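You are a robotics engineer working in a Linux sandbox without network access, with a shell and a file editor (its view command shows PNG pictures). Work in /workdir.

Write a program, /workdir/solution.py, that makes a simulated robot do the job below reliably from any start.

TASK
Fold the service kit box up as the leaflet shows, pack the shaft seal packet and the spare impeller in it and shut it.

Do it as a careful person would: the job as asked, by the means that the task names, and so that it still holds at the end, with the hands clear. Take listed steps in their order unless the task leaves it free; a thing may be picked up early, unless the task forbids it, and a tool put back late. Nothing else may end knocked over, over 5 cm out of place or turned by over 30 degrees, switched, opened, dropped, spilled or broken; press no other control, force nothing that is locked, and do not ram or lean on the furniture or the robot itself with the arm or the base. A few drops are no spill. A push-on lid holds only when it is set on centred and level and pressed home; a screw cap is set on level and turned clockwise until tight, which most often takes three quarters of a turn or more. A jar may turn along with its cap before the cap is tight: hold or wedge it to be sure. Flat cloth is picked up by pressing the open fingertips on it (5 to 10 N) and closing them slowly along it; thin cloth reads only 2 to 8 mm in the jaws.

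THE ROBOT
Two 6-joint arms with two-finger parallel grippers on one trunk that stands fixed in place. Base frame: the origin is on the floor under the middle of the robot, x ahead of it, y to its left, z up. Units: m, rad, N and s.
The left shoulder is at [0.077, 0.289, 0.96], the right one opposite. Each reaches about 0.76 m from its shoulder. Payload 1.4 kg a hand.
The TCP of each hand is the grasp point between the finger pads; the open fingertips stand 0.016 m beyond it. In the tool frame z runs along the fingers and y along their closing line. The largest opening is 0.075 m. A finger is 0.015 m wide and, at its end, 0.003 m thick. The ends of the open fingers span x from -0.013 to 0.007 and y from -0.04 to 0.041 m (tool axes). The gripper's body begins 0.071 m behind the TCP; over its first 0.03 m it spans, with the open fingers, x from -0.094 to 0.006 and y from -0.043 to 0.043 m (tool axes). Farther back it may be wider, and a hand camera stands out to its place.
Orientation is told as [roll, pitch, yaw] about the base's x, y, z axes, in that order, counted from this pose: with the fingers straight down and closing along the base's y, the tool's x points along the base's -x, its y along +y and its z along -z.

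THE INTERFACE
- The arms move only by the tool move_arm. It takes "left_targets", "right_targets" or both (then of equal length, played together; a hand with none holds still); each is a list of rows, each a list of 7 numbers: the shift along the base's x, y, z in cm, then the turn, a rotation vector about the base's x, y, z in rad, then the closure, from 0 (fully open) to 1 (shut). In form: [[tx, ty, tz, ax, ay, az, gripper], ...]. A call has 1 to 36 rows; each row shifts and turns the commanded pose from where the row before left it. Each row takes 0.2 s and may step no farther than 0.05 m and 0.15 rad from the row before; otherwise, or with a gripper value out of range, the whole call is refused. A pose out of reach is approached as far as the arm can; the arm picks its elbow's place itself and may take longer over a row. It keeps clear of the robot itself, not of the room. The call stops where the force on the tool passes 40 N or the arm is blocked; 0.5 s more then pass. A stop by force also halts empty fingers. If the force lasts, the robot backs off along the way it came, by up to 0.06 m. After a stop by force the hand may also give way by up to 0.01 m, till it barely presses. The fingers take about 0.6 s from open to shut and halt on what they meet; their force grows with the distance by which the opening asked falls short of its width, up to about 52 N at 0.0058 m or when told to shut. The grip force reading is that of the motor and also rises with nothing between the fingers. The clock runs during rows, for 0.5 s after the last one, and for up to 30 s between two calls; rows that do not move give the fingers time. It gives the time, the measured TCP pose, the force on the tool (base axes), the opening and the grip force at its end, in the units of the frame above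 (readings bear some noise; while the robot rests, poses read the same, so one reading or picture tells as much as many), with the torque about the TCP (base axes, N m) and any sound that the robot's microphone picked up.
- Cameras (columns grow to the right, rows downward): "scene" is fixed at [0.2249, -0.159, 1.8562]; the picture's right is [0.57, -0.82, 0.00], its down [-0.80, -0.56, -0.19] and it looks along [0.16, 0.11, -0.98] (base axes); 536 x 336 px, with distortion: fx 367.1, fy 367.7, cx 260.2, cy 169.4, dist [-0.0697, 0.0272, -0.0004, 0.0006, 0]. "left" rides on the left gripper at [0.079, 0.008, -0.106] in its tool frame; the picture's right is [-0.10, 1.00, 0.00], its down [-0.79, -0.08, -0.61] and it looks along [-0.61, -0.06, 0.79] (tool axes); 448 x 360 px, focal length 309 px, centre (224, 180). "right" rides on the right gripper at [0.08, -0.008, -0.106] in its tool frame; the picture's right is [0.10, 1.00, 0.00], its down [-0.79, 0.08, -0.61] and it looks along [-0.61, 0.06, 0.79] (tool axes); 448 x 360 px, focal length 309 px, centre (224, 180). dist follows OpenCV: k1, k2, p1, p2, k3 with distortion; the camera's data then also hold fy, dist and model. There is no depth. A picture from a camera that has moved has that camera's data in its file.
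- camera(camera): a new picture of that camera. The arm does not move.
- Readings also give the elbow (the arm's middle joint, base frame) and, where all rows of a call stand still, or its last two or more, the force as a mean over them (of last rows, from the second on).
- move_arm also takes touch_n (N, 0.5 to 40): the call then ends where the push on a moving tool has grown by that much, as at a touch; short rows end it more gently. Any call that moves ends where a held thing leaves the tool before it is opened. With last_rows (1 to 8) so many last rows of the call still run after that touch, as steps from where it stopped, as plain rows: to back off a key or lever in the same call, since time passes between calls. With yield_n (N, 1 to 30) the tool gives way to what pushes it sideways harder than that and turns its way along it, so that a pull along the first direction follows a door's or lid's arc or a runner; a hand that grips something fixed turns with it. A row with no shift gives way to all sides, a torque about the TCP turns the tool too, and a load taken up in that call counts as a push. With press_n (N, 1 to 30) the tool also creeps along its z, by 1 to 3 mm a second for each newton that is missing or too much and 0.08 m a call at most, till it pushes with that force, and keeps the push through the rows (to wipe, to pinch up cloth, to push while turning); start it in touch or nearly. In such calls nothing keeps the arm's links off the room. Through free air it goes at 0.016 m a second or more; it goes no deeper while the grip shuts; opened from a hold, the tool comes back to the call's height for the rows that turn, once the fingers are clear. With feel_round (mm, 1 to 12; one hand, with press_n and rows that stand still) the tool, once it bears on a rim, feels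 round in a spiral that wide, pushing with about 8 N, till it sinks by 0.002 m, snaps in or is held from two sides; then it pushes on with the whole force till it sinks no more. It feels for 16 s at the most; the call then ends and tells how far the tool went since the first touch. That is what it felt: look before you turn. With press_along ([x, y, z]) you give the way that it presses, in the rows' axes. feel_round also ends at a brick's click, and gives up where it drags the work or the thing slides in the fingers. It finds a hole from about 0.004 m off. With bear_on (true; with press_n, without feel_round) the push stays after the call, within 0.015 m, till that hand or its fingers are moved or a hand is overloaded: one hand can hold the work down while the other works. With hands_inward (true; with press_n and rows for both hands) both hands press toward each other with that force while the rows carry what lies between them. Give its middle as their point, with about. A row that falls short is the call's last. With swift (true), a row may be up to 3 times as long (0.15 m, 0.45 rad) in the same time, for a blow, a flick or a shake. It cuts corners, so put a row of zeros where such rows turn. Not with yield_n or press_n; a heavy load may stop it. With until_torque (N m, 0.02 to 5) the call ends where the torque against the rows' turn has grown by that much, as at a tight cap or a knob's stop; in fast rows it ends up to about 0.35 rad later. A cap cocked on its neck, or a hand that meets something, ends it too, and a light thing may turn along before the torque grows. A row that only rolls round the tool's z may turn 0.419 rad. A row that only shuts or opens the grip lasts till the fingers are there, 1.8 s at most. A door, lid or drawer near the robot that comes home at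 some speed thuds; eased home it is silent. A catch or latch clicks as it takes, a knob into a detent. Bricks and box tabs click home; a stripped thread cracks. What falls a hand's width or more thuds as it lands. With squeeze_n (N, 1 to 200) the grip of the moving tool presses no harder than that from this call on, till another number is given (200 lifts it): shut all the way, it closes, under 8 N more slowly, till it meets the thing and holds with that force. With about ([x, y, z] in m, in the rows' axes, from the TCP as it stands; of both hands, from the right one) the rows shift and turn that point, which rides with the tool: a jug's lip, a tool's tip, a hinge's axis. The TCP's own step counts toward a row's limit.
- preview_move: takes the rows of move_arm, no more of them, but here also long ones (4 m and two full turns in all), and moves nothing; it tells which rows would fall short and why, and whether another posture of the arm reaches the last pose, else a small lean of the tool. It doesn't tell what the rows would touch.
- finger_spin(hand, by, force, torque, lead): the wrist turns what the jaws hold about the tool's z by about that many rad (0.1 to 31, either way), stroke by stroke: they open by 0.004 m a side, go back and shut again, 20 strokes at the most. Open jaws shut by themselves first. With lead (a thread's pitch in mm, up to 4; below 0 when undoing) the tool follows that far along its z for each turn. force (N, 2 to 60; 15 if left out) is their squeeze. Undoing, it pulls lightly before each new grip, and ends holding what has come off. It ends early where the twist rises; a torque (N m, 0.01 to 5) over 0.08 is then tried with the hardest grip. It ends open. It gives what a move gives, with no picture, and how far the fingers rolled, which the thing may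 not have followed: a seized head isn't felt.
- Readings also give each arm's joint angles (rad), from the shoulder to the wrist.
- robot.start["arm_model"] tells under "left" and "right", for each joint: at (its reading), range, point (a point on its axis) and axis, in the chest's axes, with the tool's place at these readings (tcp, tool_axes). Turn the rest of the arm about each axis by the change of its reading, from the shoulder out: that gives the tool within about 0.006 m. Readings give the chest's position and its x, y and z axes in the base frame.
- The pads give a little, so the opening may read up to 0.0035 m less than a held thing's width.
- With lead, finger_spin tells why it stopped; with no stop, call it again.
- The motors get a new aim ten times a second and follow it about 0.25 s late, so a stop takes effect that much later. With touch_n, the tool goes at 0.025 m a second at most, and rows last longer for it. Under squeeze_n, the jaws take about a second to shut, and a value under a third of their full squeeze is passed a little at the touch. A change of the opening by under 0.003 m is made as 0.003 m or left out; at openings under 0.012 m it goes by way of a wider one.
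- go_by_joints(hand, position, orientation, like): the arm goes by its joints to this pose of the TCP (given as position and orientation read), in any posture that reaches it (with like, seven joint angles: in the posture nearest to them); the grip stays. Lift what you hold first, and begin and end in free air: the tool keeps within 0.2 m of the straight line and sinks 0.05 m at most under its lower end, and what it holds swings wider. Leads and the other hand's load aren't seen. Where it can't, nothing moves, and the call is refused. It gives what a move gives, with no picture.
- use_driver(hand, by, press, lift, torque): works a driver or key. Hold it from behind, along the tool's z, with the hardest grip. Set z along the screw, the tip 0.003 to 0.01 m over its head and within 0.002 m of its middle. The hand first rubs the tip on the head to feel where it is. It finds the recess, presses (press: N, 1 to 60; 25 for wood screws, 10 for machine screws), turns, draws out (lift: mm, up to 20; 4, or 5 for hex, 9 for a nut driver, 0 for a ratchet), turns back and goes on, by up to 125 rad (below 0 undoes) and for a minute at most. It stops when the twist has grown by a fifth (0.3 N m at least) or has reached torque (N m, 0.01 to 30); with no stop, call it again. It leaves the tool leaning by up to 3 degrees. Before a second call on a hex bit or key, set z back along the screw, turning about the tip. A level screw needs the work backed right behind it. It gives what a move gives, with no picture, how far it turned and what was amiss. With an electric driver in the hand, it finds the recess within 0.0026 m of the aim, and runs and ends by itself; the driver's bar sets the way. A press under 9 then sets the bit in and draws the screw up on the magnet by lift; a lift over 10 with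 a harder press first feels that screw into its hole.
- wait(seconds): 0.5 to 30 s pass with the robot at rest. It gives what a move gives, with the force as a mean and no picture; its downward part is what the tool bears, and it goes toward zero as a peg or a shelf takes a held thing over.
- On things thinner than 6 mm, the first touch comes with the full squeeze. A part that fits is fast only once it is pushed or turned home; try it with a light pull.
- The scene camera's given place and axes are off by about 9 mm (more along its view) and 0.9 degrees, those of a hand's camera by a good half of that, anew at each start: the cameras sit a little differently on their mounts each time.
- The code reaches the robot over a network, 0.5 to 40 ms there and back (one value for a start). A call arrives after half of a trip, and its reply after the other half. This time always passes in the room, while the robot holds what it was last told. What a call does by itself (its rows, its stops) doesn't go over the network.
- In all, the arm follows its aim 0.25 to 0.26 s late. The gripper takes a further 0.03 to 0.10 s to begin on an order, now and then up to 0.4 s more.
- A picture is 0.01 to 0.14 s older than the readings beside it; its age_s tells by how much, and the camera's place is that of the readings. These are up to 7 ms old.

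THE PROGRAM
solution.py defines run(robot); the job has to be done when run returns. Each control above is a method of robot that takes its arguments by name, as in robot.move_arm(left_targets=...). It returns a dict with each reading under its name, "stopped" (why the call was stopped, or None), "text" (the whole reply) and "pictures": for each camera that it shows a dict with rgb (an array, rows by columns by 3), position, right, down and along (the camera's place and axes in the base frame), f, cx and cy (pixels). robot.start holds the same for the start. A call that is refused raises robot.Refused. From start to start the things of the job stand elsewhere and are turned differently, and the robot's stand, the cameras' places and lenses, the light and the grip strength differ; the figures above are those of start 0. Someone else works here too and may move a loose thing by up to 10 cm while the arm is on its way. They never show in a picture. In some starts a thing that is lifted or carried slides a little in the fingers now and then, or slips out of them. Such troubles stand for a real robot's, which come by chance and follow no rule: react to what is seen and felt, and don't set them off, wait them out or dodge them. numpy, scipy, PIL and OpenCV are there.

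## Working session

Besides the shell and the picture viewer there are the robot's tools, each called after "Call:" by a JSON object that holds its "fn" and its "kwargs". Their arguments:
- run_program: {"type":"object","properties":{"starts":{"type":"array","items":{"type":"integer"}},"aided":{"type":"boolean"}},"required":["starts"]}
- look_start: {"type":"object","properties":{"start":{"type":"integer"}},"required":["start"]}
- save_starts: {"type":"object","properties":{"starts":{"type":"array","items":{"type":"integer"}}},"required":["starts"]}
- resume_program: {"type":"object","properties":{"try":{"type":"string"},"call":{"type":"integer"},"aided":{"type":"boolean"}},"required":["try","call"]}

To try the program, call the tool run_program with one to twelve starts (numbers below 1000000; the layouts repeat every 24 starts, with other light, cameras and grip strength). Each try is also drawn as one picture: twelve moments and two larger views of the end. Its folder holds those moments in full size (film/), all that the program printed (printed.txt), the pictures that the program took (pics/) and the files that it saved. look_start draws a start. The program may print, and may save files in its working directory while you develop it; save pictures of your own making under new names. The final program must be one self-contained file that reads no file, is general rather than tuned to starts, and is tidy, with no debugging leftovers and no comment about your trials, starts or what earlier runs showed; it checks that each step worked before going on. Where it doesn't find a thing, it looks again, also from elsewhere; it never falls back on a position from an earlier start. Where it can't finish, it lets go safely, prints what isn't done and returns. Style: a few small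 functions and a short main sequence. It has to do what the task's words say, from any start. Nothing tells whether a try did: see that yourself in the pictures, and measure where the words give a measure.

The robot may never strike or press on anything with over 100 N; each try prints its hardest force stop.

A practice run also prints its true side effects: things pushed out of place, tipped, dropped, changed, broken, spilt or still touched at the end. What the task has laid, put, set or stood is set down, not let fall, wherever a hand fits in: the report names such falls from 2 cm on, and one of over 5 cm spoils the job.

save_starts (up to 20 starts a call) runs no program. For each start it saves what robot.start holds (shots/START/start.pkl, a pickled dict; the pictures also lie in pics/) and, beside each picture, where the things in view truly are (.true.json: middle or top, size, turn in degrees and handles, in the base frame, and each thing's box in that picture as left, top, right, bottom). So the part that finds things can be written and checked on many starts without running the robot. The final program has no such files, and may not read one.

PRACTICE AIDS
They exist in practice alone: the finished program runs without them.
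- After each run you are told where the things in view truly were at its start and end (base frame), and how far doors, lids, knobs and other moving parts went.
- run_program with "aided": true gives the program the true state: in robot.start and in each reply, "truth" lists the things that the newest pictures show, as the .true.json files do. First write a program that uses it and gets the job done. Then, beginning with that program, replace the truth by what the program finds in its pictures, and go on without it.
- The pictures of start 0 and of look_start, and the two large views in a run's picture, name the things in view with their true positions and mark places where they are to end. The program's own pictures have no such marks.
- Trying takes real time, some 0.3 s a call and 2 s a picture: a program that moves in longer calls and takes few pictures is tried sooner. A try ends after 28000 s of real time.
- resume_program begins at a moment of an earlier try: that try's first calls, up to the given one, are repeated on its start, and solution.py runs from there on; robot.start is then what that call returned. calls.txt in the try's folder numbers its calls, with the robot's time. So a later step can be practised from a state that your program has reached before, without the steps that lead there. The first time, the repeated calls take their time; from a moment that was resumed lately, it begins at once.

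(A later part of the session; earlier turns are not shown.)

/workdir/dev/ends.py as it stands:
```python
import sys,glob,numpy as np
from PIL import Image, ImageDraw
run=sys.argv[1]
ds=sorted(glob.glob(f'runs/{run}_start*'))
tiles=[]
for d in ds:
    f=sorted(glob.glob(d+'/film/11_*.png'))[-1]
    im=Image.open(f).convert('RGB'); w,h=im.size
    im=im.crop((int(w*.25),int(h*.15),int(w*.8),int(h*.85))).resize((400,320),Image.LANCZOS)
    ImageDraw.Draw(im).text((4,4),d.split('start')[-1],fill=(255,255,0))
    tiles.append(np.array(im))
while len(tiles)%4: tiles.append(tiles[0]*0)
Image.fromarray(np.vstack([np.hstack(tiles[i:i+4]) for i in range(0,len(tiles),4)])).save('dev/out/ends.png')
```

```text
truly, at the start (base frame, m): service kit box middle [0.429, 0.195, 0.741], turned -17.0 degrees; shaft seal packet middle [0.627, -0.139, 0.749], turned 103.0 degrees; service kit box inside top [0.43, 0.196, 0.743], turned -17.0 degrees; spare impeller middle [0.365, -0.23, 0.748], turned 148.0 degrees; service kit box left lid wing middle [0.391, 0.42, 0.741], turned to 0.0 degrees (shut 90.0, open 0.0); service kit box inner wall middle [0.382, 0.039, 0.741], turned to -0.0 degrees (shut 90.0, open 0.0); service kit box left back ear middle [0.351, 0.325, 0.741], turned to 0.0 degrees (shut 90.0, open 0.0); service kit box wall top middle [0.391, 0.067, 0.741], turned to -0.0 degrees (shut 90.0, open 0.0); service kit box front wall middle [0.4, 0.096, 0.741], turned to -0.0 degrees (shut 90.0, open 0.0); service kit box right front ear middle [0.508, 0.064, 0.741], turned to -0.0 degrees (shut 90.0, open 0.0); service kit box lid middle [0.488, 0.387, 0.741], turned to 0.0 degrees (shut 90.0, open 0.0); service kit box left side middle [0.321, 0.227, 0.741], turned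 to -0.0 degrees (shut 90.0, open 0.0); service kit box lid flap middle [0.515, 0.477, 0.741], turned to 0.0 degrees (shut 90.0, open 0.0); service kit box back wall middle [0.459, 0.293, 0.741], turned to -0.0 degrees (shut 90.0, open 0.0); service kit box left front ear middle [0.292, 0.129, 0.741], turned to -0.0 degrees (shut 90.0, open 0.0); service kit box right lid wing middle [0.586, 0.361, 0.741], turned to 0.0 degrees (shut 90.0, open 0.0)
truly, at the end (base frame, m): service kit box middle [0.423, 0.05, 0.741], turned 9.0 degrees; shaft seal packet middle [0.455, 0.057, 0.752], turned 5.0 degrees; service kit box inside top [0.423, 0.052, 0.743], turned 9.0 degrees; spare impeller middle [0.381, 0.047, 0.751], turned 149.0 degrees; service kit box wall top middle [0.434, -0.022, 0.795], turned to 87.1 degrees (shut 90.0, open 0.0); service kit box front wall middle [0.435, -0.026, 0.768], turned to 89.5 degrees (shut 90.0, open 0.0); service kit box left back ear middle [0.355, 0.114, 0.768], turned to 89.5 degrees (shut 90.0, open 0.0); service kit box inner wall middle [0.433, -0.018, 0.769], turned to 92.1 degrees (shut 90.0, open 0.0); service kit box lid flap middle [0.433, -0.014, 0.773], turned to 87.4 degrees (shut 90.0, open 0.0); service kit box back wall middle [0.411, 0.127, 0.768], turned to 87.6 degrees (shut 90.0, open 0.0); service kit box right front ear middle [0.491, -0.014, 0.768], turned to 89.6 degrees (shut 90.0, open 0.0); service kit box left side middle [0.337, 0.037, 0.768], turned to 89.8 degrees (shut 90.0, open 0.0); service kit box left lid wing middle [0.342, 0.042, 0.774], turned to 93.2 degrees (shut 90.0, open 0.0); service kit box right back ear middle [0.469, 0.132, 0.768], turned to 89.5 degrees (shut 90.0, open 0.0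); service kit box lid middle [0.422, 0.057, 0.795], turned to 92.3 degrees (shut 90.0, open 0.0)
truly, parts that move: service kit box left lid wing turns from 90 (shut) to 0 (open) degrees: 0 at the start, 0 to 162.4 on the way, 93.2 at the end; service kit box inner wall turns from 90 (shut) to 0 (open) degrees: -0 at the start, -0.3 to 109.6 on the way, 92.1 at the end; service kit box left back ear turns from 90 (shut) to 0 (open) degrees: 0 at the start, -54.7 to 148.9 on the way, 89.5 at the end; service kit box wall top turns from 90 (shut) to 0 (open) degrees: -0 at the start, -0.6 to 98.4 on the way, 87.1 at the end; service kit box front wall turns from 90 (shut) to 0 (open) degrees: -0 at the start, -0.1 to 90.5 on the way, 89.5 at the end; service kit box right front ear turns from 90 (shut) to 0 (open) degrees: -0 at the start, -52.3 to 147.3 on the way, 89.6 at the end; service kit box lid turns from 90 (shut) to 0 (open) degrees: 0 at the start, -0.7 to 92.3 on the way, 92.3 at the end; service kit box left side turns from 90 (shut) to 0 (open) degrees: -0 at the start, -0 to 153.8 on the way, 89.8 at the end

start 2064: the program ran to its end; ended at 1076 s after 537 calls; force stops 0; side effects: none; picture: runs/139_start2064/film.png
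truly, at the start (base frame, m): service kit box middle [0.338, 0.105, 0.741], turned 45.0 degrees; shaft seal packet middle [0.613, -0.237, 0.749], turned -173.0 degrees; service kit box inside top [0.337, 0.106, 0.743], turned 45.0 degrees; spare impeller middle [0.562, -0.062, 0.748], turned 34.0 degrees; service kit box back wall middle [0.265, 0.177, 0.741], turned to -0.0 degrees (shut 90.0, open 0.0); service kit box left side middle [0.259, 0.024, 0.741], turned to -0.0 degrees (shut 90.0, open 0.0); service kit box right side middle [0.418, 0.185, 0.741], turned to -0.0 degrees (shut 90.0, open 0.0); service kit box left back ear middle [0.186, 0.096, 0.741], turned to 0.0 degrees (shut 90.0, open 0.0); service kit box right back ear middle [0.344, 0.257, 0.741], turned to 0.0 degrees (shut 90.0, open 0.0); service kit box front wall middle [0.412, 0.032, 0.741], turned to -0.0 degrees (shut 90.0, open 0.0); service kit box lid middle [0.195, 0.246, 0.741], turned to 0.0 degrees (shut 90.0, open 0.0); service kit box wall top middle [0.433, 0.011, 0.741], turned to -0.0 degrees (shut 90.0, open 0.0); service kit box left front ear middle [0.332, -0.048, 0.741], turned to -0.0 degrees (shut 90.0, open 0.0); service kit box right front ear middle [0.491, 0.113, 0.741], turned to -0.0 degrees (shut 90.0, open 0.0); service kit box left lid wing middle [0.121, 0.175, 0.741], turned to 0.0 degrees (shut 90.0, open 0.0); service kit box right lid wing middle [0.264, 0.321, 0.741], turned to 0.0 degrees (shut 90.0, open 0.0)
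truly, at the end (base frame, m): service kit box middle [0.407, 0.036, 0.741], turned 11.0 degrees; shaft seal packet middle [0.44, 0.045, 0.752], turned -169.0 degrees; service kit box inside top [0.407, 0.038, 0.743], turned 11.0 degrees; spare impeller middle [0.368, 0.03, 0.751], turned 3.0 degrees; service kit box wall top middle [0.421, -0.036, 0.795], turned to 81.0 degrees (shut 90.0, open 0.0); service kit box front wall middle [0.421, -0.039, 0.768], turned to 89.5 degrees (shut 90.0, open 0.0); service kit box inner wall middle [0.42, -0.032, 0.769], turned to 98.1 degrees (shut 90.0, open 0.0); service kit box lid flap middle [0.419, -0.028, 0.774], turned to 87.9 degrees (shut 90.0, open 0.0); service kit box left back ear middle [0.338, 0.098, 0.768], turned to 89.5 degrees (shut 90.0, open 0.0); leaflet middle [0.608, 0.331, 0.873], turned -62.0 degrees; service kit box left side middle [0.322, 0.02, 0.768], turned to 89.7 degrees (shut 90.0, open 0.0); service kit box left lid wing middle [0.327, 0.025, 0.775], turned to 92.7 degrees (shut 90.0, open 0.0); service kit box right front ear middle [0.477, -0.026, 0.768], turned to 89.6 degrees (shut 90.0, open 0.0); service kit box right back ear middle [0.45, 0.119, 0.768], turned to 89.5 degrees (shut 90.0, open 0.0); service kit box lid middle [0.406, 0.043, 0.795], turned to 91.7 degrees (shut 90.0, open 0.0)
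truly, parts that move: service kit box back wall turns from 90 (shut) to 0 (open) degrees: -0 at the start, -2.3 to 90.5 on the way, 87.6 at the end; service kit box left side turns from 90 (shut) to 0 (open) degrees: -0 at the start, -0 to 151 on the way, 89.7 at the end; service kit box right side turns from 90 (shut) to 0 (open) degrees: -0 at the start, -0 to 148.3 on the way, 89.7 at the end; service kit box left back ear turns from 90 (shut) to 0 (open) degrees: 0 at the start, -44.8 to 147.4 on the way, 89.5 at the end; service kit box right back ear turns from 90 (shut) to 0 (open) degrees: 0 at the start, -33.9 to 146.5 on the way, 89.5 at the end; service kit box front wall turns from 90 (shut) to 0 (open) degrees: -0 at the start, -0 to 90.5 on the way, 89.5 at the end; service kit box lid turns from 90 (shut) to 0 (open) degrees: 0 at the start, -0.6 to 92.2 on the way, 91.7 at the end; service kit box wall top turns from 90 (shut) to 0 (open) degrees: -0 at the start, -1.4 to 98.4 on the way, 81 at the end

start 2065: the program ran to its end; ended at 1116 s after 552 calls; force stops 0; side effects: none; picture: runs/139_start2065/film.png
truly, at the start (base frame, m): service kit box middle [0.421, 0.169, 0.741], turned 25.0 degrees; shaft seal packet middle [0.524, -0.183, 0.749], turned -166.0 degrees; service kit box inside top [0.42, 0.171, 0.743], turned 25.0 degrees; spare impeller middle [0.451, -0.123, 0.748], turned 144.0 degrees; service kit box left back ear middle [0.275, 0.214, 0.741], turned to 0.0 degrees (shut 90.0, open 0.0); service kit box back wall middle [0.377, 0.263, 0.741], turned to -0.0 degrees (shut 90.0, open 0.0); service kit box left side middle [0.319, 0.121, 0.741], turned to -0.0 degrees (shut 90.0, open 0.0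); service kit box left lid wing middle [0.241, 0.31, 0.741], turned to 0.0 degrees (shut 90.0, open 0.0); service kit box lid middle [0.335, 0.351, 0.741], turned to 0.0 degrees (shut 90.0, open 0.0); service kit box left front ear middle [0.363, 0.028, 0.741], turned to -0.0 degrees (shut 90.0, open 0.0); service kit box front wall middle [0.465, 0.076, 0.741], turned to -0.0 degrees (shut 90.0, open 0.0); service kit box right back ear middle [0.479, 0.311, 0.741], turned to 0.0 degrees (shut 90.0, open 0.0); service kit box right side middle [0.523, 0.218, 0.741], turned to -0.0 degrees (shut 90.0, open 0.0); service kit box wall top middle [0.478, 0.049, 0.741], turned to -0.0 degrees (shut 90.0, open 0.0); service kit box right lid wing middle [0.426, 0.398, 0.741], turned to 0.0 degrees (shut 90.0, open 0.0); service kit box inner wall middle [0.491, 0.023, 0.741], turned to -0.0 degrees (shut 90.0, open 0.0)
truly, at the end (base frame, m): service kit box middle [0.433, 0.038, 0.741], turned 7.0 degrees; shaft seal packet middle [0.466, 0.045, 0.752], turned -175.0 degrees; service kit box inside top [0.432, 0.039, 0.743], turned 7.0 degrees; spare impeller middle [0.392, 0.033, 0.751], turned 131.0 degrees; service kit box wall top middle [0.442, -0.035, 0.795], turned to 84.2 degrees (shut 90.0, open 0.0); service kit box front wall middle [0.442, -0.039, 0.768], turned to 89.5 degrees (shut 90.0, open 0.0); service kit box inner wall middle [0.442, -0.032, 0.769], turned to 95.0 degrees (shut 90.0, open 0.0); service kit box lid flap middle [0.441, -0.027, 0.774], turned to 87.9 degrees (shut 90.0, open 0.0); leaflet middle [0.614, 0.429, 0.873], turned -37.0 degrees; service kit box left back ear middle [0.366, 0.103, 0.768], turned to 89.5 degrees (shut 90.0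, open 0.0); service kit box left side middle [0.347, 0.027, 0.768], turned to 89.7 degrees (shut 90.0, open 0.0); service kit box left lid wing middle [0.351, 0.031, 0.775], turned to 90.4 degrees (shut 90.0, open 0.0); service kit box right front ear middle [0.499, -0.028, 0.768], turned to 89.6 degrees (shut 90.0, open 0.0); service kit box right back ear middle [0.48, 0.118, 0.768], turned to 89.5 degrees (shut 90.0, open 0.0); service kit box lid middle [0.432, 0.045, 0.795], turned to 91.8 degrees (shut 90.0, open 0.0)
truly, parts that move: service kit box left back ear turns from 90 (shut) to 0 (open) degrees: 0 at the start, -56 to 147.9 on the way, 89.5 at the end; service kit box back wall turns from 90 (shut) to 0 (open) degrees: -0 at the start, -1.4 to 90.5 on the way, 87.6 at the end; service kit box left side turns from 90 (shut) to 0 (open) degrees: -0 at the start, -0 to 154.1 on the way, 89.7 at the end; service kit box left lid wing turns from 90 (shut) to 0 (open) degrees: 0 at the start, 0 to 157 on the way, 90.4 at the end; service kit box lid turns from 90 (shut) to 0 (open) degrees: 0 at the start, -0.5 to 92.2 on the way, 91.8 at the end; service kit box left front ear turns from 90 (shut) to 0 (open) degrees: -0 at the start, -56 to 147.7 on the way, 89.6 at the end; service kit box front wall turns from 90 (shut) to 0 (open) degrees: -0 at the start, -0 to 90.5 on the way, 89.5 at the end; service kit box right back ear turns from 90 (shut) to 0 (open) degrees: 0 at the start, -62.4 to 147.4 on the way, 89.5 at the end

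start 2066: the program ran to its end; ended at 1330 s after 651 calls; force stops 1, the hardest at 40 N; side effects: none; picture: runs/139_start2066/film.png
truly, at the start (base frame, m): service kit box middle [0.512, 0.149, 0.741], turned 35.0 degrees; shaft seal packet middle [0.584, -0.113, 0.749], turned -133.0 degrees; service kit box inside top [0.511, 0.151, 0.743], turned 35.0 degrees; spare impeller middle [0.399, -0.137, 0.748], turned 58.0 degrees; service kit box lid flap middle [0.345, 0.392, 0.741], turned to 0.0 degrees (shut 90.0, open 0.0); service kit box lid middle [0.398, 0.315, 0.741], turned to -0.0 degrees (shut 90.0, open 0.0); service kit box left lid wing middle [0.311, 0.26, 0.741], turned to 0.0 degrees (shut 90.0, open 0.0); service kit box right lid wing middle [0.48, 0.376, 0.741], turned to 0.0 degrees (shut 90.0, open 0.0); service kit box back wall middle [0.453, 0.235, 0.741], turned to -0.0 degrees (shut 90.0, open 0.0); service kit box left back ear middle [0.36, 0.17, 0.741], turned to 0.0 degrees (shut 90.0, open 0.0); service kit box right back ear middle [0.547, 0.298, 0.741], turned to 0.0 degrees (shut 90.0, open 0.0)
truly, at the end (base frame, m): service kit box middle [0.424, 0.037, 0.741], turned 7.0 degrees; shaft seal packet middle [0.455, 0.043, 0.752], turned -174.0 degrees; service kit box inside top [0.423, 0.039, 0.743], turned 7.0 degrees; spare impeller middle [0.38, 0.033, 0.751], turned 42.0 degrees; service kit box wall top middle [0.432, -0.036, 0.795], turned to 81.5 degrees (shut 90.0, open 0.0); service kit box front wall middle [0.433, -0.039, 0.768], turned to 89.5 degrees (shut 90.0, open 0.0); service kit box inner wall middle [0.432, -0.032, 0.769], turned to 97.6 degrees (shut 90.0,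 open 0.0); service kit box lid flap middle [0.431, -0.028, 0.773], turned to 87.7 degrees (shut 90.0, open 0.0); service kit box left back ear middle [0.358, 0.103, 0.768], turned to 89.5 degrees (shut 90.0, open 0.0); service kit box back wall middle [0.414, 0.114, 0.768], turned to 87.6 degrees (shut 90.0, open 0.0); service kit box right front ear middle [0.489, -0.029, 0.768], turned to 89.6 degrees (shut 90.0, open 0.0); service kit box left side middle [0.338, 0.026, 0.768], turned to 90.4 degrees (shut 90.0, open 0.0); service kit box left lid wing middle [0.343, 0.031, 0.775], turned to 92.7 degrees (shut 90.0, open 0.0); service kit box right back ear middle [0.472, 0.117, 0.768], turned to 89.5 degrees (shut 90.0, open 0.0); service kit box lid middle [0.423, 0.044, 0.795], turned to 92.0 degrees (shut 90.0, open 0.0)
truly, parts that move: service kit box lid flap turns from 90 (shut) to 0 (open) degrees: 0 at the start, 0 to 134.2 on the way, 87.7 at the end; service kit box lid turns from 90 (shut) to 0 (open) degrees: -0 at the start, -0.6 to 92.2 on the way, 92 at the end; service kit box left lid wing turns from 90 (shut) to 0 (open) degrees: 0 at the start, 0 to 161.5 on the way, 92.7 at the end; service kit box right lid wing turns from 90 (shut) to 0 (open) degrees: 0 at the start, 0 to 172 on the way, 99.5 at the end; service kit box back wall turns from 90 (shut) to 0 (open) degrees: -0 at the start, -1.6 to 90.5 on the way, 87.6 at the end; service kit box left back ear turns from 90 (shut) to 0 (open) degrees: 0 at the start, -68.4 to 147.1 on the way, 89.5 at the end; service kit box right back ear turns from 90 (shut) to 0 (open) degrees: 0 at the start, -36.2 to 147.1 on the way, 89.5 at the end; service kit box left side turns from 90 (shut)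 to 0 (open) degrees: -0 at the start, -0.1 to 157.9 on the way, 90.4 at the end

start 2067: the program ran to its end; ended at 1110 s after 543 calls; force stops 0; side effects: none; picture: runs/139_start2067/film.png
truly, at the start (base frame, m): service kit box middle [0.377, 0.13, 0.741], turned 60.0 degrees; shaft seal packet middle [0.538, -0.136, 0.749], turned -14.0 degrees; service kit box inside top [0.376, 0.13, 0.743], turned 60.0 degrees; spare impeller middle [0.641, -0.002, 0.748], turned -165.0 degrees; service kit box back wall middle [0.287, 0.181, 0.741], turned to -0.0 degrees (shut 90.0, open 0.0); service kit box left back ear middle [0.232, 0.082, 0.741], turned to 0.0 degrees (shut 90.0, open 0.0); service kit box left side middle [0.321, 0.031, 0.741], turned to -0.0 degrees (shut 90.0, open 0.0); service kit box lid middle [0.202, 0.229, 0.741], turned to 0.0 degrees (shut 90.0, open 0.0); service kit box right back ear middle [0.344, 0.278, 0.741], turned to 0.0 degrees (shut 90.0, open 0.0); service kit box left lid wing middle [0.149, 0.141, 0.741], turned to 0.0 degrees (shut 90.0, open 0.0); service kit box right side middle [0.433, 0.228, 0.741], turned to -0.0 degrees (shut 90.0, open 0.0); service kit box front wall middle [0.467, 0.079, 0.741], turned to -0.0 degrees (shut 90.0, open 0.0); service kit box right lid wing middle [0.25, 0.319, 0.741], turned to 0.0 degrees (shut 90.0, open 0.0); service kit box left front ear middle [0.411, -0.019, 0.741], turned to -0.0 degrees (shut 90.0, open 0.0); service kit box wall top middle [0.493, 0.064, 0.741], turned to -0.0 degrees (shut 90.0, open 0.0); service kit box lid flap middle [0.121, 0.275, 0.741], turned to 0.0 degrees (shut 90.0, open 0.0)
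truly, at the end (base frame, m): service kit box middle [0.426, 0.049, 0.741], turned 8.0 degrees; shaft seal packet middle [0.46, 0.057, 0.752], turned 8.0 degrees; service kit box inside top [0.426, 0.051, 0.743], turned 8.0 degrees; spare impeller middle [0.391, 0.04, 0.751], turned 177.0 degrees; service kit box wall top middle [0.437, -0.024, 0.795], turned to 87.1 degrees (shut 90.0, open 0.0); service kit box front wall middle [0.437, -0.027, 0.768], turned to 89.5 degrees (shut 90.0, open 0.0); leaflet middle [0.589, 0.451, 0.873], turned -30.0 degrees; service kit box inner wall middle [0.436, -0.02, 0.769], turned to 92.1 degrees (shut 90.0, open 0.0); service kit box lid flap middle [0.435, -0.015, 0.772], turned to 87.1 degrees (shut 90.0, open 0.0); service kit box left back ear middle [0.359, 0.114, 0.768], turned to 89.5 degrees (shut 90.0, open 0.0); service kit box right front ear middle [0.493, -0.015, 0.768], turned to 89.6 degrees (shut 90.0, open 0.0); service kit box left side middle [0.341, 0.037, 0.768], turned to 90.1 degrees (shut 90.0, open 0.0); service kit box right back ear middle [0.473, 0.13, 0.768], turned to 89.5 degrees (shut 90.0, open 0.0); service kit box lid middle [0.425, 0.056, 0.794], turned to 92.6 degrees (shut 90.0, open 0.0)
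truly, parts that move: service kit box back wall turns from 90 (shut) to 0 (open) degrees: -0 at the start, -1.2 to 90.5 on the way, 87.7 at the end; service kit box left back ear turns from 90 (shut) to 0 (open) degrees: 0 at the start, -35.8 to 148.3 on the way, 89.5 at the end; service kit box left side turns from 90 (shut) to 0 (open) degrees: -0 at the start, -0 to 148.7 on the way, 90.1 at the end; service kit box lid turns from 90 (shut) to 0 (open) degrees: 0 at the start, -0.5 to 92.6 on the way, 92.6 at the end; service kit box right back ear turns from 90 (shut) to 0 (open) degrees: 0 at the start, -66.4 to 147.1 on the way, 89.5 at the end; service kit box left lid wing turns from 90 (shut) to 0 (open) degrees: 0 at the start, 0 to 172 on the way, 99.1 at the end; service kit box right side turns from 90 (shut) to 0 (open) degrees: -0 at the start, -0 to 157.4 on the way, 89.6 at the end; service kit box front wall turns from 90 (shut) to 0 (open) degrees: -0 at the start, -0 to 90.5 on the way, 89.5 at the end

start 2068: the program ran to its end; ended at 1103 s after 530 calls; force stops 0; side effects: none; picture: runs/139_start2068/film.png
truly, at the start (base frame, m): service kit box middle [0.439, 0.086, 0.741], turned 70.0 degrees; shaft seal packet middle [0.528, -0.173, 0.749], turned 122.0 degrees; service kit box inside top [0.437, 0.086, 0.743], turned 70.0 degrees; spare impeller middle [0.729, -0.173, 0.748], turned -75.0 degrees; service kit box right lid wing middle [0.281, 0.252, 0.741], turned to 0.0 degrees (shut 90.0, open 0.0); service kit box right back ear middle [0.381, 0.227, 0.741], turned to 0.0 degrees (shut 90.0, open 0.0); leaflet middle [0.651, 0.378, 0.873], turned -28.0 degrees; service kit box right side middle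 [0.477, 0.192, 0.741], turned to -0.0 degrees (shut 90.0, open 0.0); service kit box lid middle [0.25, 0.154, 0.741], turned to -0.0 degrees (shut 90.0, open 0.0); service kit box lid flap middle [0.162, 0.186, 0.741], turned to -0.0 degrees (shut 90.0, open 0.0); service kit box back wall middle [0.342, 0.121, 0.741], turned to -0.0 degrees (shut 90.0, open 0.0)
truly, at the end (base frame, m): service kit box middle [0.417, 0.032, 0.741], turned 10.0 degrees; shaft seal packet middle [0.448, 0.038, 0.752], turned -170.0 degrees; service kit box inside top [0.417, 0.033, 0.743], turned 10.0 degrees; spare impeller middle [0.376, 0.025, 0.751], turned -75.0 degrees; service kit box wall top middle [0.43, -0.041, 0.795], turned to 85.8 degrees (shut 90.0, open 0.0); service kit box front wall middle [0.43, -0.044, 0.768], turned to 89.5 degrees (shut 90.0, open 0.0); service kit box inner wall middle [0.429, -0.037, 0.769], turned to 93.4 degrees (shut 90.0, open 0.0); service kit box lid flap middle [0.428, -0.033, 0.774], turned to 87.9 degrees (shut 90.0, open 0.0); service kit box left side middle [0.332, 0.017, 0.768], turned to 90.4 degrees (shut 90.0, open 0.0); service kit box left back ear middle [0.349, 0.094, 0.768], turned to 89.5 degrees (shut 90.0, open 0.0); service kit box left lid wing middle [0.336, 0.021, 0.775], turned to 92.0 degrees (shut 90.0, open 0.0); service kit box right front ear middle [0.486, -0.031, 0.768], turned to 89.6 degrees (shut 90.0, open 0.0); service kit box back wall middle [0.404, 0.108, 0.768], turned to 87.6 degrees (shut 90.0, open 0.0); service kit box lid middle [0.416, 0.039, 0.795], turned to 91.8 degrees (shut 90.0, open 0.0); service kit box right back ear middle [0.461, 0.114, 0.768], turned to 89.5 degrees (shut 90.0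, open 0.0); leaflet middle [0.651, 0.378, 0.873], turned -28.0 degrees
truly, parts that move: service kit box right lid wing turns from 90 (shut) to 0 (open) degrees: 0 at the start, 0 to 161 on the way, 92.8 at the end; service kit box right back ear turns from 90 (shut) to 0 (open) degrees: 0 at the start, -70.1 to 147.8 on the way, 89.5 at the end; service kit box right side turns from 90 (shut) to 0 (open) degrees: -0 at the start, -0 to 158.5 on the way, 89.5 at the end; service kit box lid turns from 90 (shut) to 0 (open) degrees: -0 at the start, -0.6 to 92.2 on the way, 91.8 at the end; service kit box lid flap turns from 90 (shut) to 0 (open) degrees: -0 at the start, -0 to 133.3 on the way, 87.9 at the end; service kit box back wall turns from 90 (shut) to 0 (open) degrees: -0 at the start, -1.1 to 90.5 on the way, 87.6 at the end; service kit box left lid wing turns from 90 (shut) to 0 (open) degrees: 0 at the start, 0 to 159.5 on the way, 92 at the end; service kit box left side turns from 90 (shut) to 0 (open) degrees: -0 at the start, -0 to 154.9 on the way, 90.4 at the end

start 2069: the program ran to its end; ended at 1215 s after 598 calls; force stops 0; side effects: none; picture: runs/139_start2069/film.png
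truly, at the start (base frame, m): service kit box middle [0.399, 0.084, 0.741], turned 22.0 degrees; shaft seal packet middle [0.713, 0.063, 0.749], turned -166.0 degrees; service kit box inside top [0.398, 0.086, 0.743], turned 22.0 degrees; spare impeller middle [0.543, -0.14, 0.748], turned 6.0 degrees; service kit box back wall middle [0.36, 0.18, 0.741], turned to -0.0 degrees (shut 90.0, open 0.0); service kit box left back ear middle [0.256, 0.137, 0.741], turned to 0.0 degrees (shut 90.0, open 0.0); service kit box lid middle [0.323, 0.271, 0.741], turned to 0.0 degrees (shut 90.0, open 0.0); service kit box right back ear middle [0.465, 0.222, 0.741], turned to 0.0 degrees (shut 90.0, open 0.0); service kit box left side middle [0.294, 0.042, 0.741], turned to -0.0 degrees (shut 90.0, open 0.0); service kit box left lid wing middle [0.227, 0.235, 0.741], turned to 0.0 degrees (shut 90.0, open 0.0); service kit box right side middle [0.504, 0.127, 0.741], turned to -0.0 degrees (shut 90.0, open 0.0); service kit box right lid wing middle [0.417, 0.312, 0.741], turned to 0.0 degrees (shut 90.0, open 0.0); service kit box front wall middle [0.438, -0.011, 0.741], turned to -0.0 degrees (shut 90.0, open 0.0); service kit box lid flap middle [0.288, 0.357, 0.741], turned to 0.0 degrees (shut 90.0, open 0.0); service kit box left front ear middle [0.333, -0.053, 0.741], turned to -0.0 degrees (shut 90.0, open 0.0); service kit box wall top middle [0.449, -0.039, 0.741], turned to -0.0 degrees (shut 90.0, open 0.0)
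truly, at the end (base frame, m): service kit box middle [0.416, 0.033, 0.741], turned 10.0 degrees; shaft seal packet middle [0.449, 0.041, 0.752], turned -172.0 degrees; service kit box inside top [0.415, 0.035, 0.743], turned 10.0 degrees; spare impeller middle [0.375, 0.028, 0.751], turned -9.0 degrees; leaflet middle [0.541, 0.438, 0.873], turned -33.0 degrees; service kit box wall top middle [0.428, -0.039, 0.795], turned to 88.8 degrees (shut 90.0, open 0.0); service kit box front wall middle [0.429, -0.042, 0.768], turned to 89.5 degrees (shut 90.0, open 0.0); service kit box inner wall middle [0.428, -0.035, 0.769], turned to 90.4 degrees (shut 90.0, open 0.0); service kit box lid flap middle [0.427, -0.031, 0.774], turned to 88.0 degrees (shut 90.0, open 0.0); service kit box left back ear middle [0.346, 0.096, 0.768], turned to 89.5 degrees (shut 90.0, open 0.0); service kit box left side middle [0.33, 0.018, 0.768], turned to 89.7 degrees (shut 90.0, open 0.0); service kit box right front ear middle [0.485, -0.029, 0.768], turned to 89.6 degrees (shut 90.0, open 0.0); service kit box right back ear middle [0.459, 0.116, 0.768], turned to 89.5 degrees (shut 90.0, open 0.0); service kit box lid middle [0.414, 0.04, 0.795], turned to 91.7 degrees (shut 90.0, open 0.0)
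truly, parts that move: service kit box back wall turns from 90 (shut) to 0 (open) degrees: -0 at the start, -2.3 to 90.5 on the way, 87.6 at the end; service kit box left back ear turns from 90 (shut) to 0 (open) degrees: 0 at the start, -56.2 to 148.4 on the way, 89.5 at the end; service kit box lid turns from 90 (shut) to 0 (open) degrees: 0 at the start, -0.5 to 92.2 on the way, 91.7 at the end; service kit box right back ear turns from 90 (shut) to 0 (open) degrees: 0 at the start, -62.3 to 142.1 on the way, 89.5 at the end; service kit box left side turns from 90 (shut) to 0 (open) degrees: -0 at the start, -0.1 to 154.3 on the way, 89.7 at the end; service kit box left lid wing turns from 90 (shut) to 0 (open) degrees: 0 at the start, 0 to 168.8 on the way, 97.1 at the end; service kit box right side turns from 90 (shut) to 0 (open) degrees: -0 at the start, -0 to 156.2 on the way, 89.6 at the end; service kit box right lid wing turns from 90 (shut) to 0 (open) degrees: 0 at the start, 0 to 172 on the way, 99.3 at the end

start 2070: the program ran to its end; ended at 1259 s after 589 calls; force stops 0; side effects: none; picture: runs/139_start2070/film.png
truly, at the start (base frame, m): service kit box middle [0.407, 0.17, 0.741], turned 81.0 degrees; shaft seal packet middle [0.667, 0.104, 0.749], turned -34.0 degrees; service kit box inside top [0.405, 0.17, 0.743], turned 81.0 degrees; spare impeller middle [0.67, -0.059, 0.748], turned 103.0 degrees; service kit box right back ear middle [0.323, 0.297, 0.741], turned to 0.0 degrees (shut 90.0, open 0.0); service kit box right side middle [0.424, 0.281, 0.741], turned to -0.0 degrees (shut 90.0, open 0.0); service kit box back wall middle [0.305, 0.185, 0.741], turned to -0.0 degrees (shut 90.0,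 open 0.0); service kit box right lid wing middle [0.22, 0.302, 0.741], turned to 0.0 degrees (shut 90.0, open 0.0); service kit box left side middle [0.39, 0.058, 0.741], turned to -0.0 degrees (shut 90.0, open 0.0); service kit box left back ear middle [0.288, 0.074, 0.741], turned to 0.0 degrees (shut 90.0, open 0.0); service kit box lid middle [0.208, 0.2, 0.741], turned to -0.0 degrees (shut 90.0, open 0.0); service kit box left front ear middle [0.491, 0.042, 0.741], turned to -0.0 degrees (shut 90.0, open 0.0); service kit box right front ear middle [0.525, 0.266, 0.741], turned to -0.0 degrees (shut 90.0, open 0.0); service kit box left lid wing middle [0.189, 0.1, 0.741], turned to 0.0 degrees (shut 90.0, open 0.0); service kit box front wall middle [0.509, 0.154, 0.741], turned to -0.0 degrees (shut 90.0, open 0.0); service kit box wall top middle [0.538, 0.149, 0.741], turned to -0.0 degrees (shut 90.0, open 0.0)
truly, at the end (base frame, m): service kit box middle [0.424, 0.049, 0.741], turned 8.0 degrees; shaft seal packet middle [0.454, 0.056, 0.752], turned 10.0 degrees; service kit box inside top [0.424, 0.051, 0.743], turned 8.0 degrees; spare impeller middle [0.386, 0.046, 0.751], turned 86.0 degrees; service kit box wall top middle [0.434, -0.023, 0.795], turned to 85.0 degrees (shut 90.0, open 0.0); service kit box front wall middle [0.435, -0.027, 0.768], turned to 89.5 degrees (shut 90.0, open 0.0); service kit box left back ear middle [0.358, 0.114, 0.768], turned to 89.5 degrees (shut 90.0, open 0.0); service kit box inner wall middle [0.434, -0.02, 0.769], turned to 94.2 degrees (shut 90.0, open 0.0); service kit box lid flap middle [0.433, -0.015, 0.771], turned to 86.8 degrees (shut 90.0, open 0.0); service kit box back wall middle [0.414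, 0.126, 0.768], turned to 87.7 degrees (shut 90.0, open 0.0); service kit box right front ear middle [0.491, -0.016, 0.768], turned to 89.6 degrees (shut 90.0, open 0.0); service kit box left side middle [0.339, 0.038, 0.768], turned to 89.7 degrees (shut 90.0, open 0.0); service kit box right back ear middle [0.471, 0.13, 0.768], turned to 89.5 degrees (shut 90.0, open 0.0); service kit box left lid wing middle [0.344, 0.043, 0.773], turned to 94.1 degrees (shut 90.0, open 0.0); service kit box lid middle [0.423, 0.056, 0.794], turned to 93.0 degrees (shut 90.0, open 0.0)
truly, parts that move: service kit box right back ear turns from 90 (shut) to 0 (open) degrees: 0 at the start, -57.6 to 147.7 on the way, 89.5 at the end; service kit box right side turns from 90 (shut) to 0 (open) degrees: -0 at the start, -0 to 154.8 on the way, 89.7 at the end; service kit box back wall turns from 90 (shut) to 0 (open) degrees: -0 at the start, -3.4 to 90.5 on the way, 87.7 at the end; service kit box right lid wing turns from 90 (shut) to 0 (open) degrees: 0 at the start, 0 to 172 on the way, 99.1 at the end; service kit box left side turns from 90 (shut) to 0 (open) degrees: -0 at the start, -0.1 to 148.6 on the way, 89.7 at the end; service kit box left back ear turns from 90 (shut) to 0 (open) degrees: 0 at the start, -35.6 to 148.1 on the way, 89.5 at the end; service kit box lid turns from 90 (shut) to 0 (open) degrees: -0 at the start, -0.5 to 93.3 on the way, 93 at the end; service kit box left front ear turns from 90 (shut) to 0 (open) degrees: -0 at the start, -35.6 to 147.8 on the way, 89.6 at the end

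start 2071: the program ran to its end; ended at 1236 s after 612 calls; force stops 0; side effects: none; picture: runs/139_start2071/film.png
truly, at the start (base frame, m): service kit box middle [0.505, 0.152, 0.741], turned 30.0 degrees; shaft seal packet middle [0.485, -0.172, 0.749], turned 76.0 degrees; service kit box inside top [0.504, 0.154, 0.743], turned 30.0 degrees; spare impeller middle [0.357, -0.129, 0.748], turned -65.0 degrees; service kit box left back ear middle [0.356, 0.185, 0.741], turned to 0.0 degrees (shut 90.0, open 0.0); service kit box left lid wing middle [0.314, 0.279, 0.741], turned to 0.0 degrees (shut 90.0, open 0.0); service kit box left side middle [0.406, 0.096, 0.741], turned to -0.0 degrees (shut 90.0, open 0.0); service kit box back wall middle [0.453, 0.242, 0.741], turned to -0.0 degrees (shut 90.0, open 0.0); service kit box lid middle [0.405, 0.327, 0.741], turned to 0.0 degrees (shut 90.0, open 0.0); service kit box left front ear middle [0.457, 0.007, 0.741], turned to -0.0 degrees (shut 90.0, open 0.0); service kit box lid flap middle [0.358, 0.408, 0.741], turned to 0.0 degrees (shut 90.0, open 0.0); service kit box right back ear middle [0.552, 0.297, 0.741], turned to 0.0 degrees (shut 90.0, open 0.0); service kit box right lid wing middle [0.492, 0.381, 0.741], turned to 0.0 degrees (shut 90.0, open 0.0); service kit box front wall middle [0.556, 0.063, 0.741], turned to -0.0 degrees (shut 90.0, open 0.0); service kit box right side middle [0.603, 0.208, 0.741], turned to -0.0 degrees (shut 90.0, open 0.0); service kit box wall top middle [0.571, 0.037, 0.741], turned to -0.0 degrees (shut 90.0, open 0.0)
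truly, at the end (base frame, m): service kit box middle [0.425, 0.052, 0.741], turned 9.0 degrees; shaft seal packet middle [0.46, 0.059, 0.752], turned 8.0 degrees; service kit box inside top [0.425, 0.054, 0.743], turned 9.0 degrees; spare impeller middle [0.386, 0.047, 0.751], turned -80.0 degrees; service kit box wall top middle [0.436, -0.021, 0.795], turned to 86.1 degrees (shut 90.0, open 0.0); service kit box front wall middle [0.437, -0.024, 0.768], turned to 89.5 degrees (shut 90.0, open 0.0); service kit box inner wall middle [0.436, -0.017, 0.769], turned to 93.1 degrees (shut 90.0, open 0.0); service kit box lid flap middle [0.435, -0.012, 0.772], turned to 87.4 degrees (shut 90.0, open 0.0); service kit box left back ear middle [0.357, 0.116, 0.768], turned to 89.5 degrees (shut 90.0, open 0.0); service kit box left side middle [0.339, 0.039, 0.768], turned to 89.9 degrees (shut 90.0, open 0.0); service kit box right front ear middle [0.493, -0.012, 0.768], turned to 89.6 degrees (shut 90.0, open 0.0); service kit box left lid wing middle [0.344, 0.044, 0.774], turned to 92.6 degrees (shut 90.0, open 0.0); service kit box right back ear middle [0.47, 0.133, 0.768], turned to 89.5 degrees (shut 90.0, open 0.0); service kit box lid middle [0.424, 0.059, 0.794], turned to 92.4 degrees (shut 90.0, open 0.0)
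truly, parts that move: service kit box left back ear turns from 90 (shut) to 0 (open) degrees: 0 at the start, -44.5 to 147.6 on the way, 89.5 at the end; service kit box left lid wing turns from 90 (shut) to 0 (open) degrees: 0 at the start, 0 to 161 on the way, 92.6 at the end; service kit box left side turns from 90 (shut) to 0 (open) degrees: -0 at the start, -0 to 150.9 on the way, 89.9 at the end; service kit box back wall turns from 90 (shut) to 0 (open) degrees: -0 at the start, -2.4 to 90.5 on the way, 87.6 at the end; service kit box lid turns from 90 (shut) to 0 (open) degrees: 0 at the start, -0.5 to 92.4 on the way, 92.4 at the end; service kit box left front ear turns from 90 (shut) to 0 (open) degrees: -0 at the start, -44.5 to 147.9 on the way, 89.6 at the end; service kit box lid flap turns from 90 (shut) to 0 (open) degrees: 0 at the start, 0 to 132 on the way, 87.4 at the end; service kit box right back ear turns from 90 (shut) to 0 (open) degrees: 0 at the start, -55.5 to 147.6 on the way, 89.5 at the end
```

```bash
cd /workdir; for d in runs/139_start*; do echo "$d: $(cat $d/printed.txt | head -5)"; done; python dev/ends.py 139; ls runs/139_start2060/pics | grep png | tail -30; grep -n -i -E "stop|force" runs/139_start2063/calls.txt | cut -c1-250 | head; grep -n -i -E "stop|force" runs/139_start2066/calls.txt | cut -c1-250 | head; tail -5 runs/139_start2063/calls.txt | cut -c1-200
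```

```text
runs/139_start2060: 
runs/139_start2061: 
runs/139_start2062: 
runs/139_start2063: 
runs/139_start2064: 
runs/139_start2065: 
runs/139_start2066: 
runs/139_start2067: 
runs/139_start2068: 
runs/139_start2069: 
runs/139_start2070: 
runs/139_start2071: 
525_right.png
528_right.png
531_left.png
554_left.png
557_scene.png
558_scene.png
560_left.png
567_left.png
570_right.png
572_right.png
578_left.png
605_left.png
608_right.png
613_right.png
618_right.png
621_right.png
625_right.png
630_right.png
633_right.png
635_left.png
678_scene.png
680_left.png
683_right.png
685_left.png
731_scene.png
732_scene.png
734_right.png
736_left.png
782_scene.png
784_right.png
629 1262.9 s move_arm
630 1262.9 s camera
631 1266.4 s move_arm
632 1266.4 s camera
633 1269.7 s move_arm
```

View /workdir/runs/139_start2060/film.png

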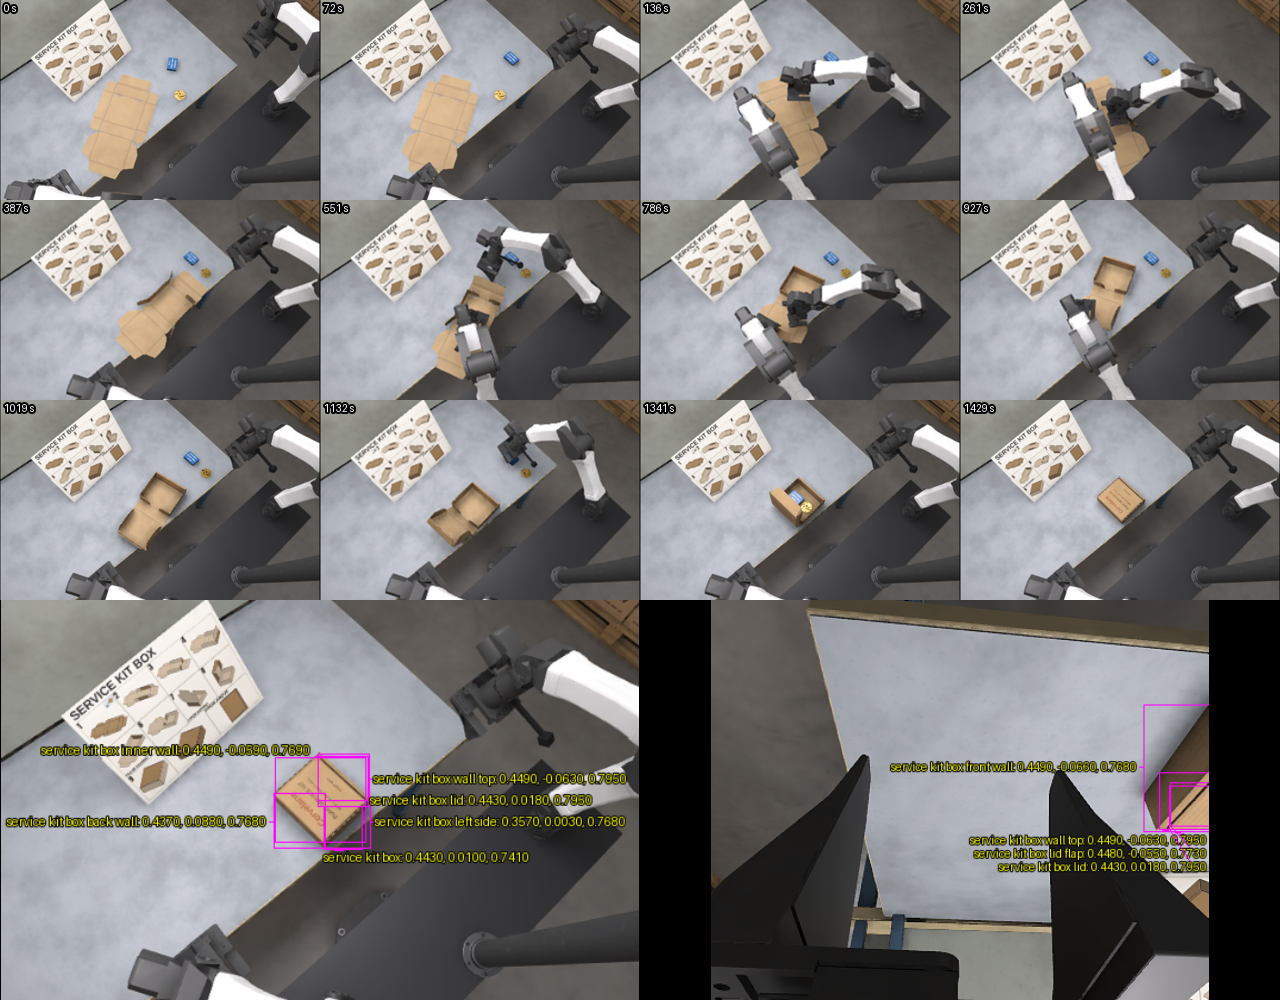

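View /workdir/dev/out/ends.png

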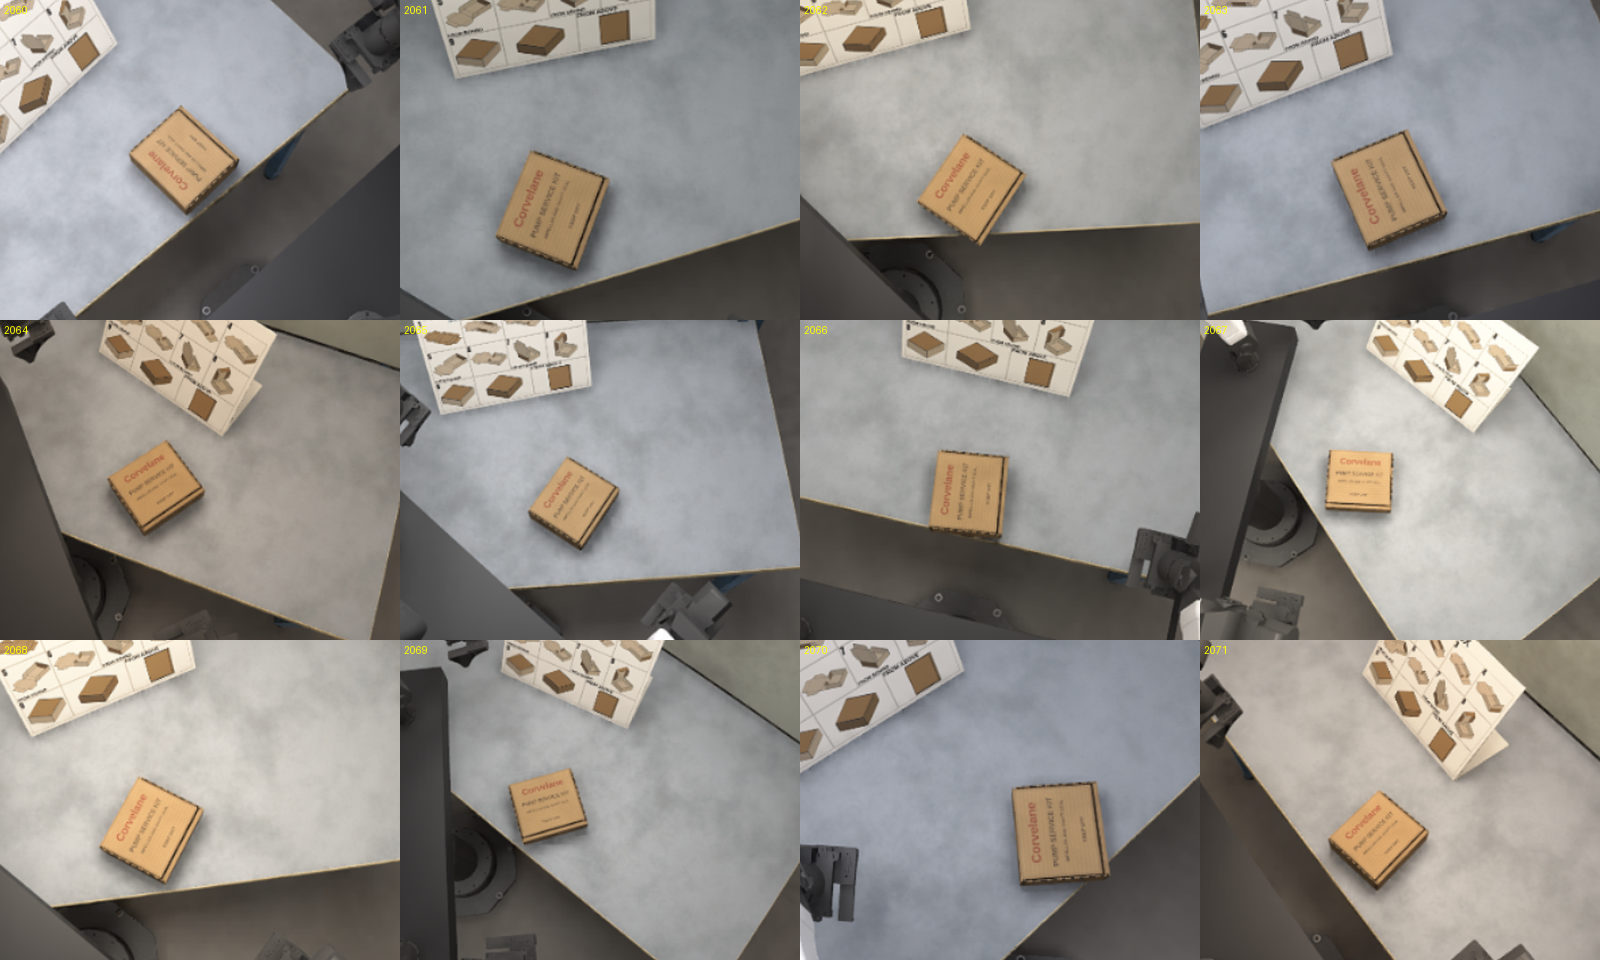

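```bash
cd /workdir; sed -n 1,400p dev/sol_full.py | grep -n -i -E "truth|debug|def " | head -40; echo; sed -n 1,12p runs/137_start2043/log.txt | cut -c1-260; grep -n -i -E "click|sound" runs/137_start2043/log.txt | cut -c1-260 | head
```

```text
4:def dbg(g,tag,h=''):
9:Rig.debug=dbg
11:def lk(g,h,*a,**k):
15:def mk(tag,step):
16:    def f(g): attempt(g,*step[1:])
19:def run(robot): staged(robot,Rig,ALL)
21:def provoke_(g):
25:    def step(g):

fits [90. 88. 93. 93. 95. 95. 91. 91. 93. 93.]
fits [94. 95. 86. 86. 94. 94. 95. 94. 96. 95.]
see packet scene [ 531.6 -148.5] 168 0.99
see impeller scene [635.5 -18.8] 0 0.85
31 == surv box[377 130 741] 60 t0 | est[372.7 122.1 740.1  59.8] 
see packet scene [ 531.7 -148.5] 168 0.99
see impeller scene [635.3 -19. ] 0 0.85
carry packet right 1.14 [-153.5 -274.6    1. ] [ 0.5 -1.6 -9.8] [-210.9 -340.9    1. ] [-7.   7.  -1.7]
see packet right [ 524.9 -145.7] 164 0.89
carry packet right 1.14 [-154.5 -267.4    1. ] [ 0.4 -1.7 -9.8] [-210.9 -340.9    1. ] [-7.   7.  -1.7]
36 down r:-157,-264,-2 P0,-0,-1 w74.9 g0
37 gripped r:-157,-266,-2 P0,-0,-0 w49.1 g16
220:   ! 293 ['heard: click, click']
```

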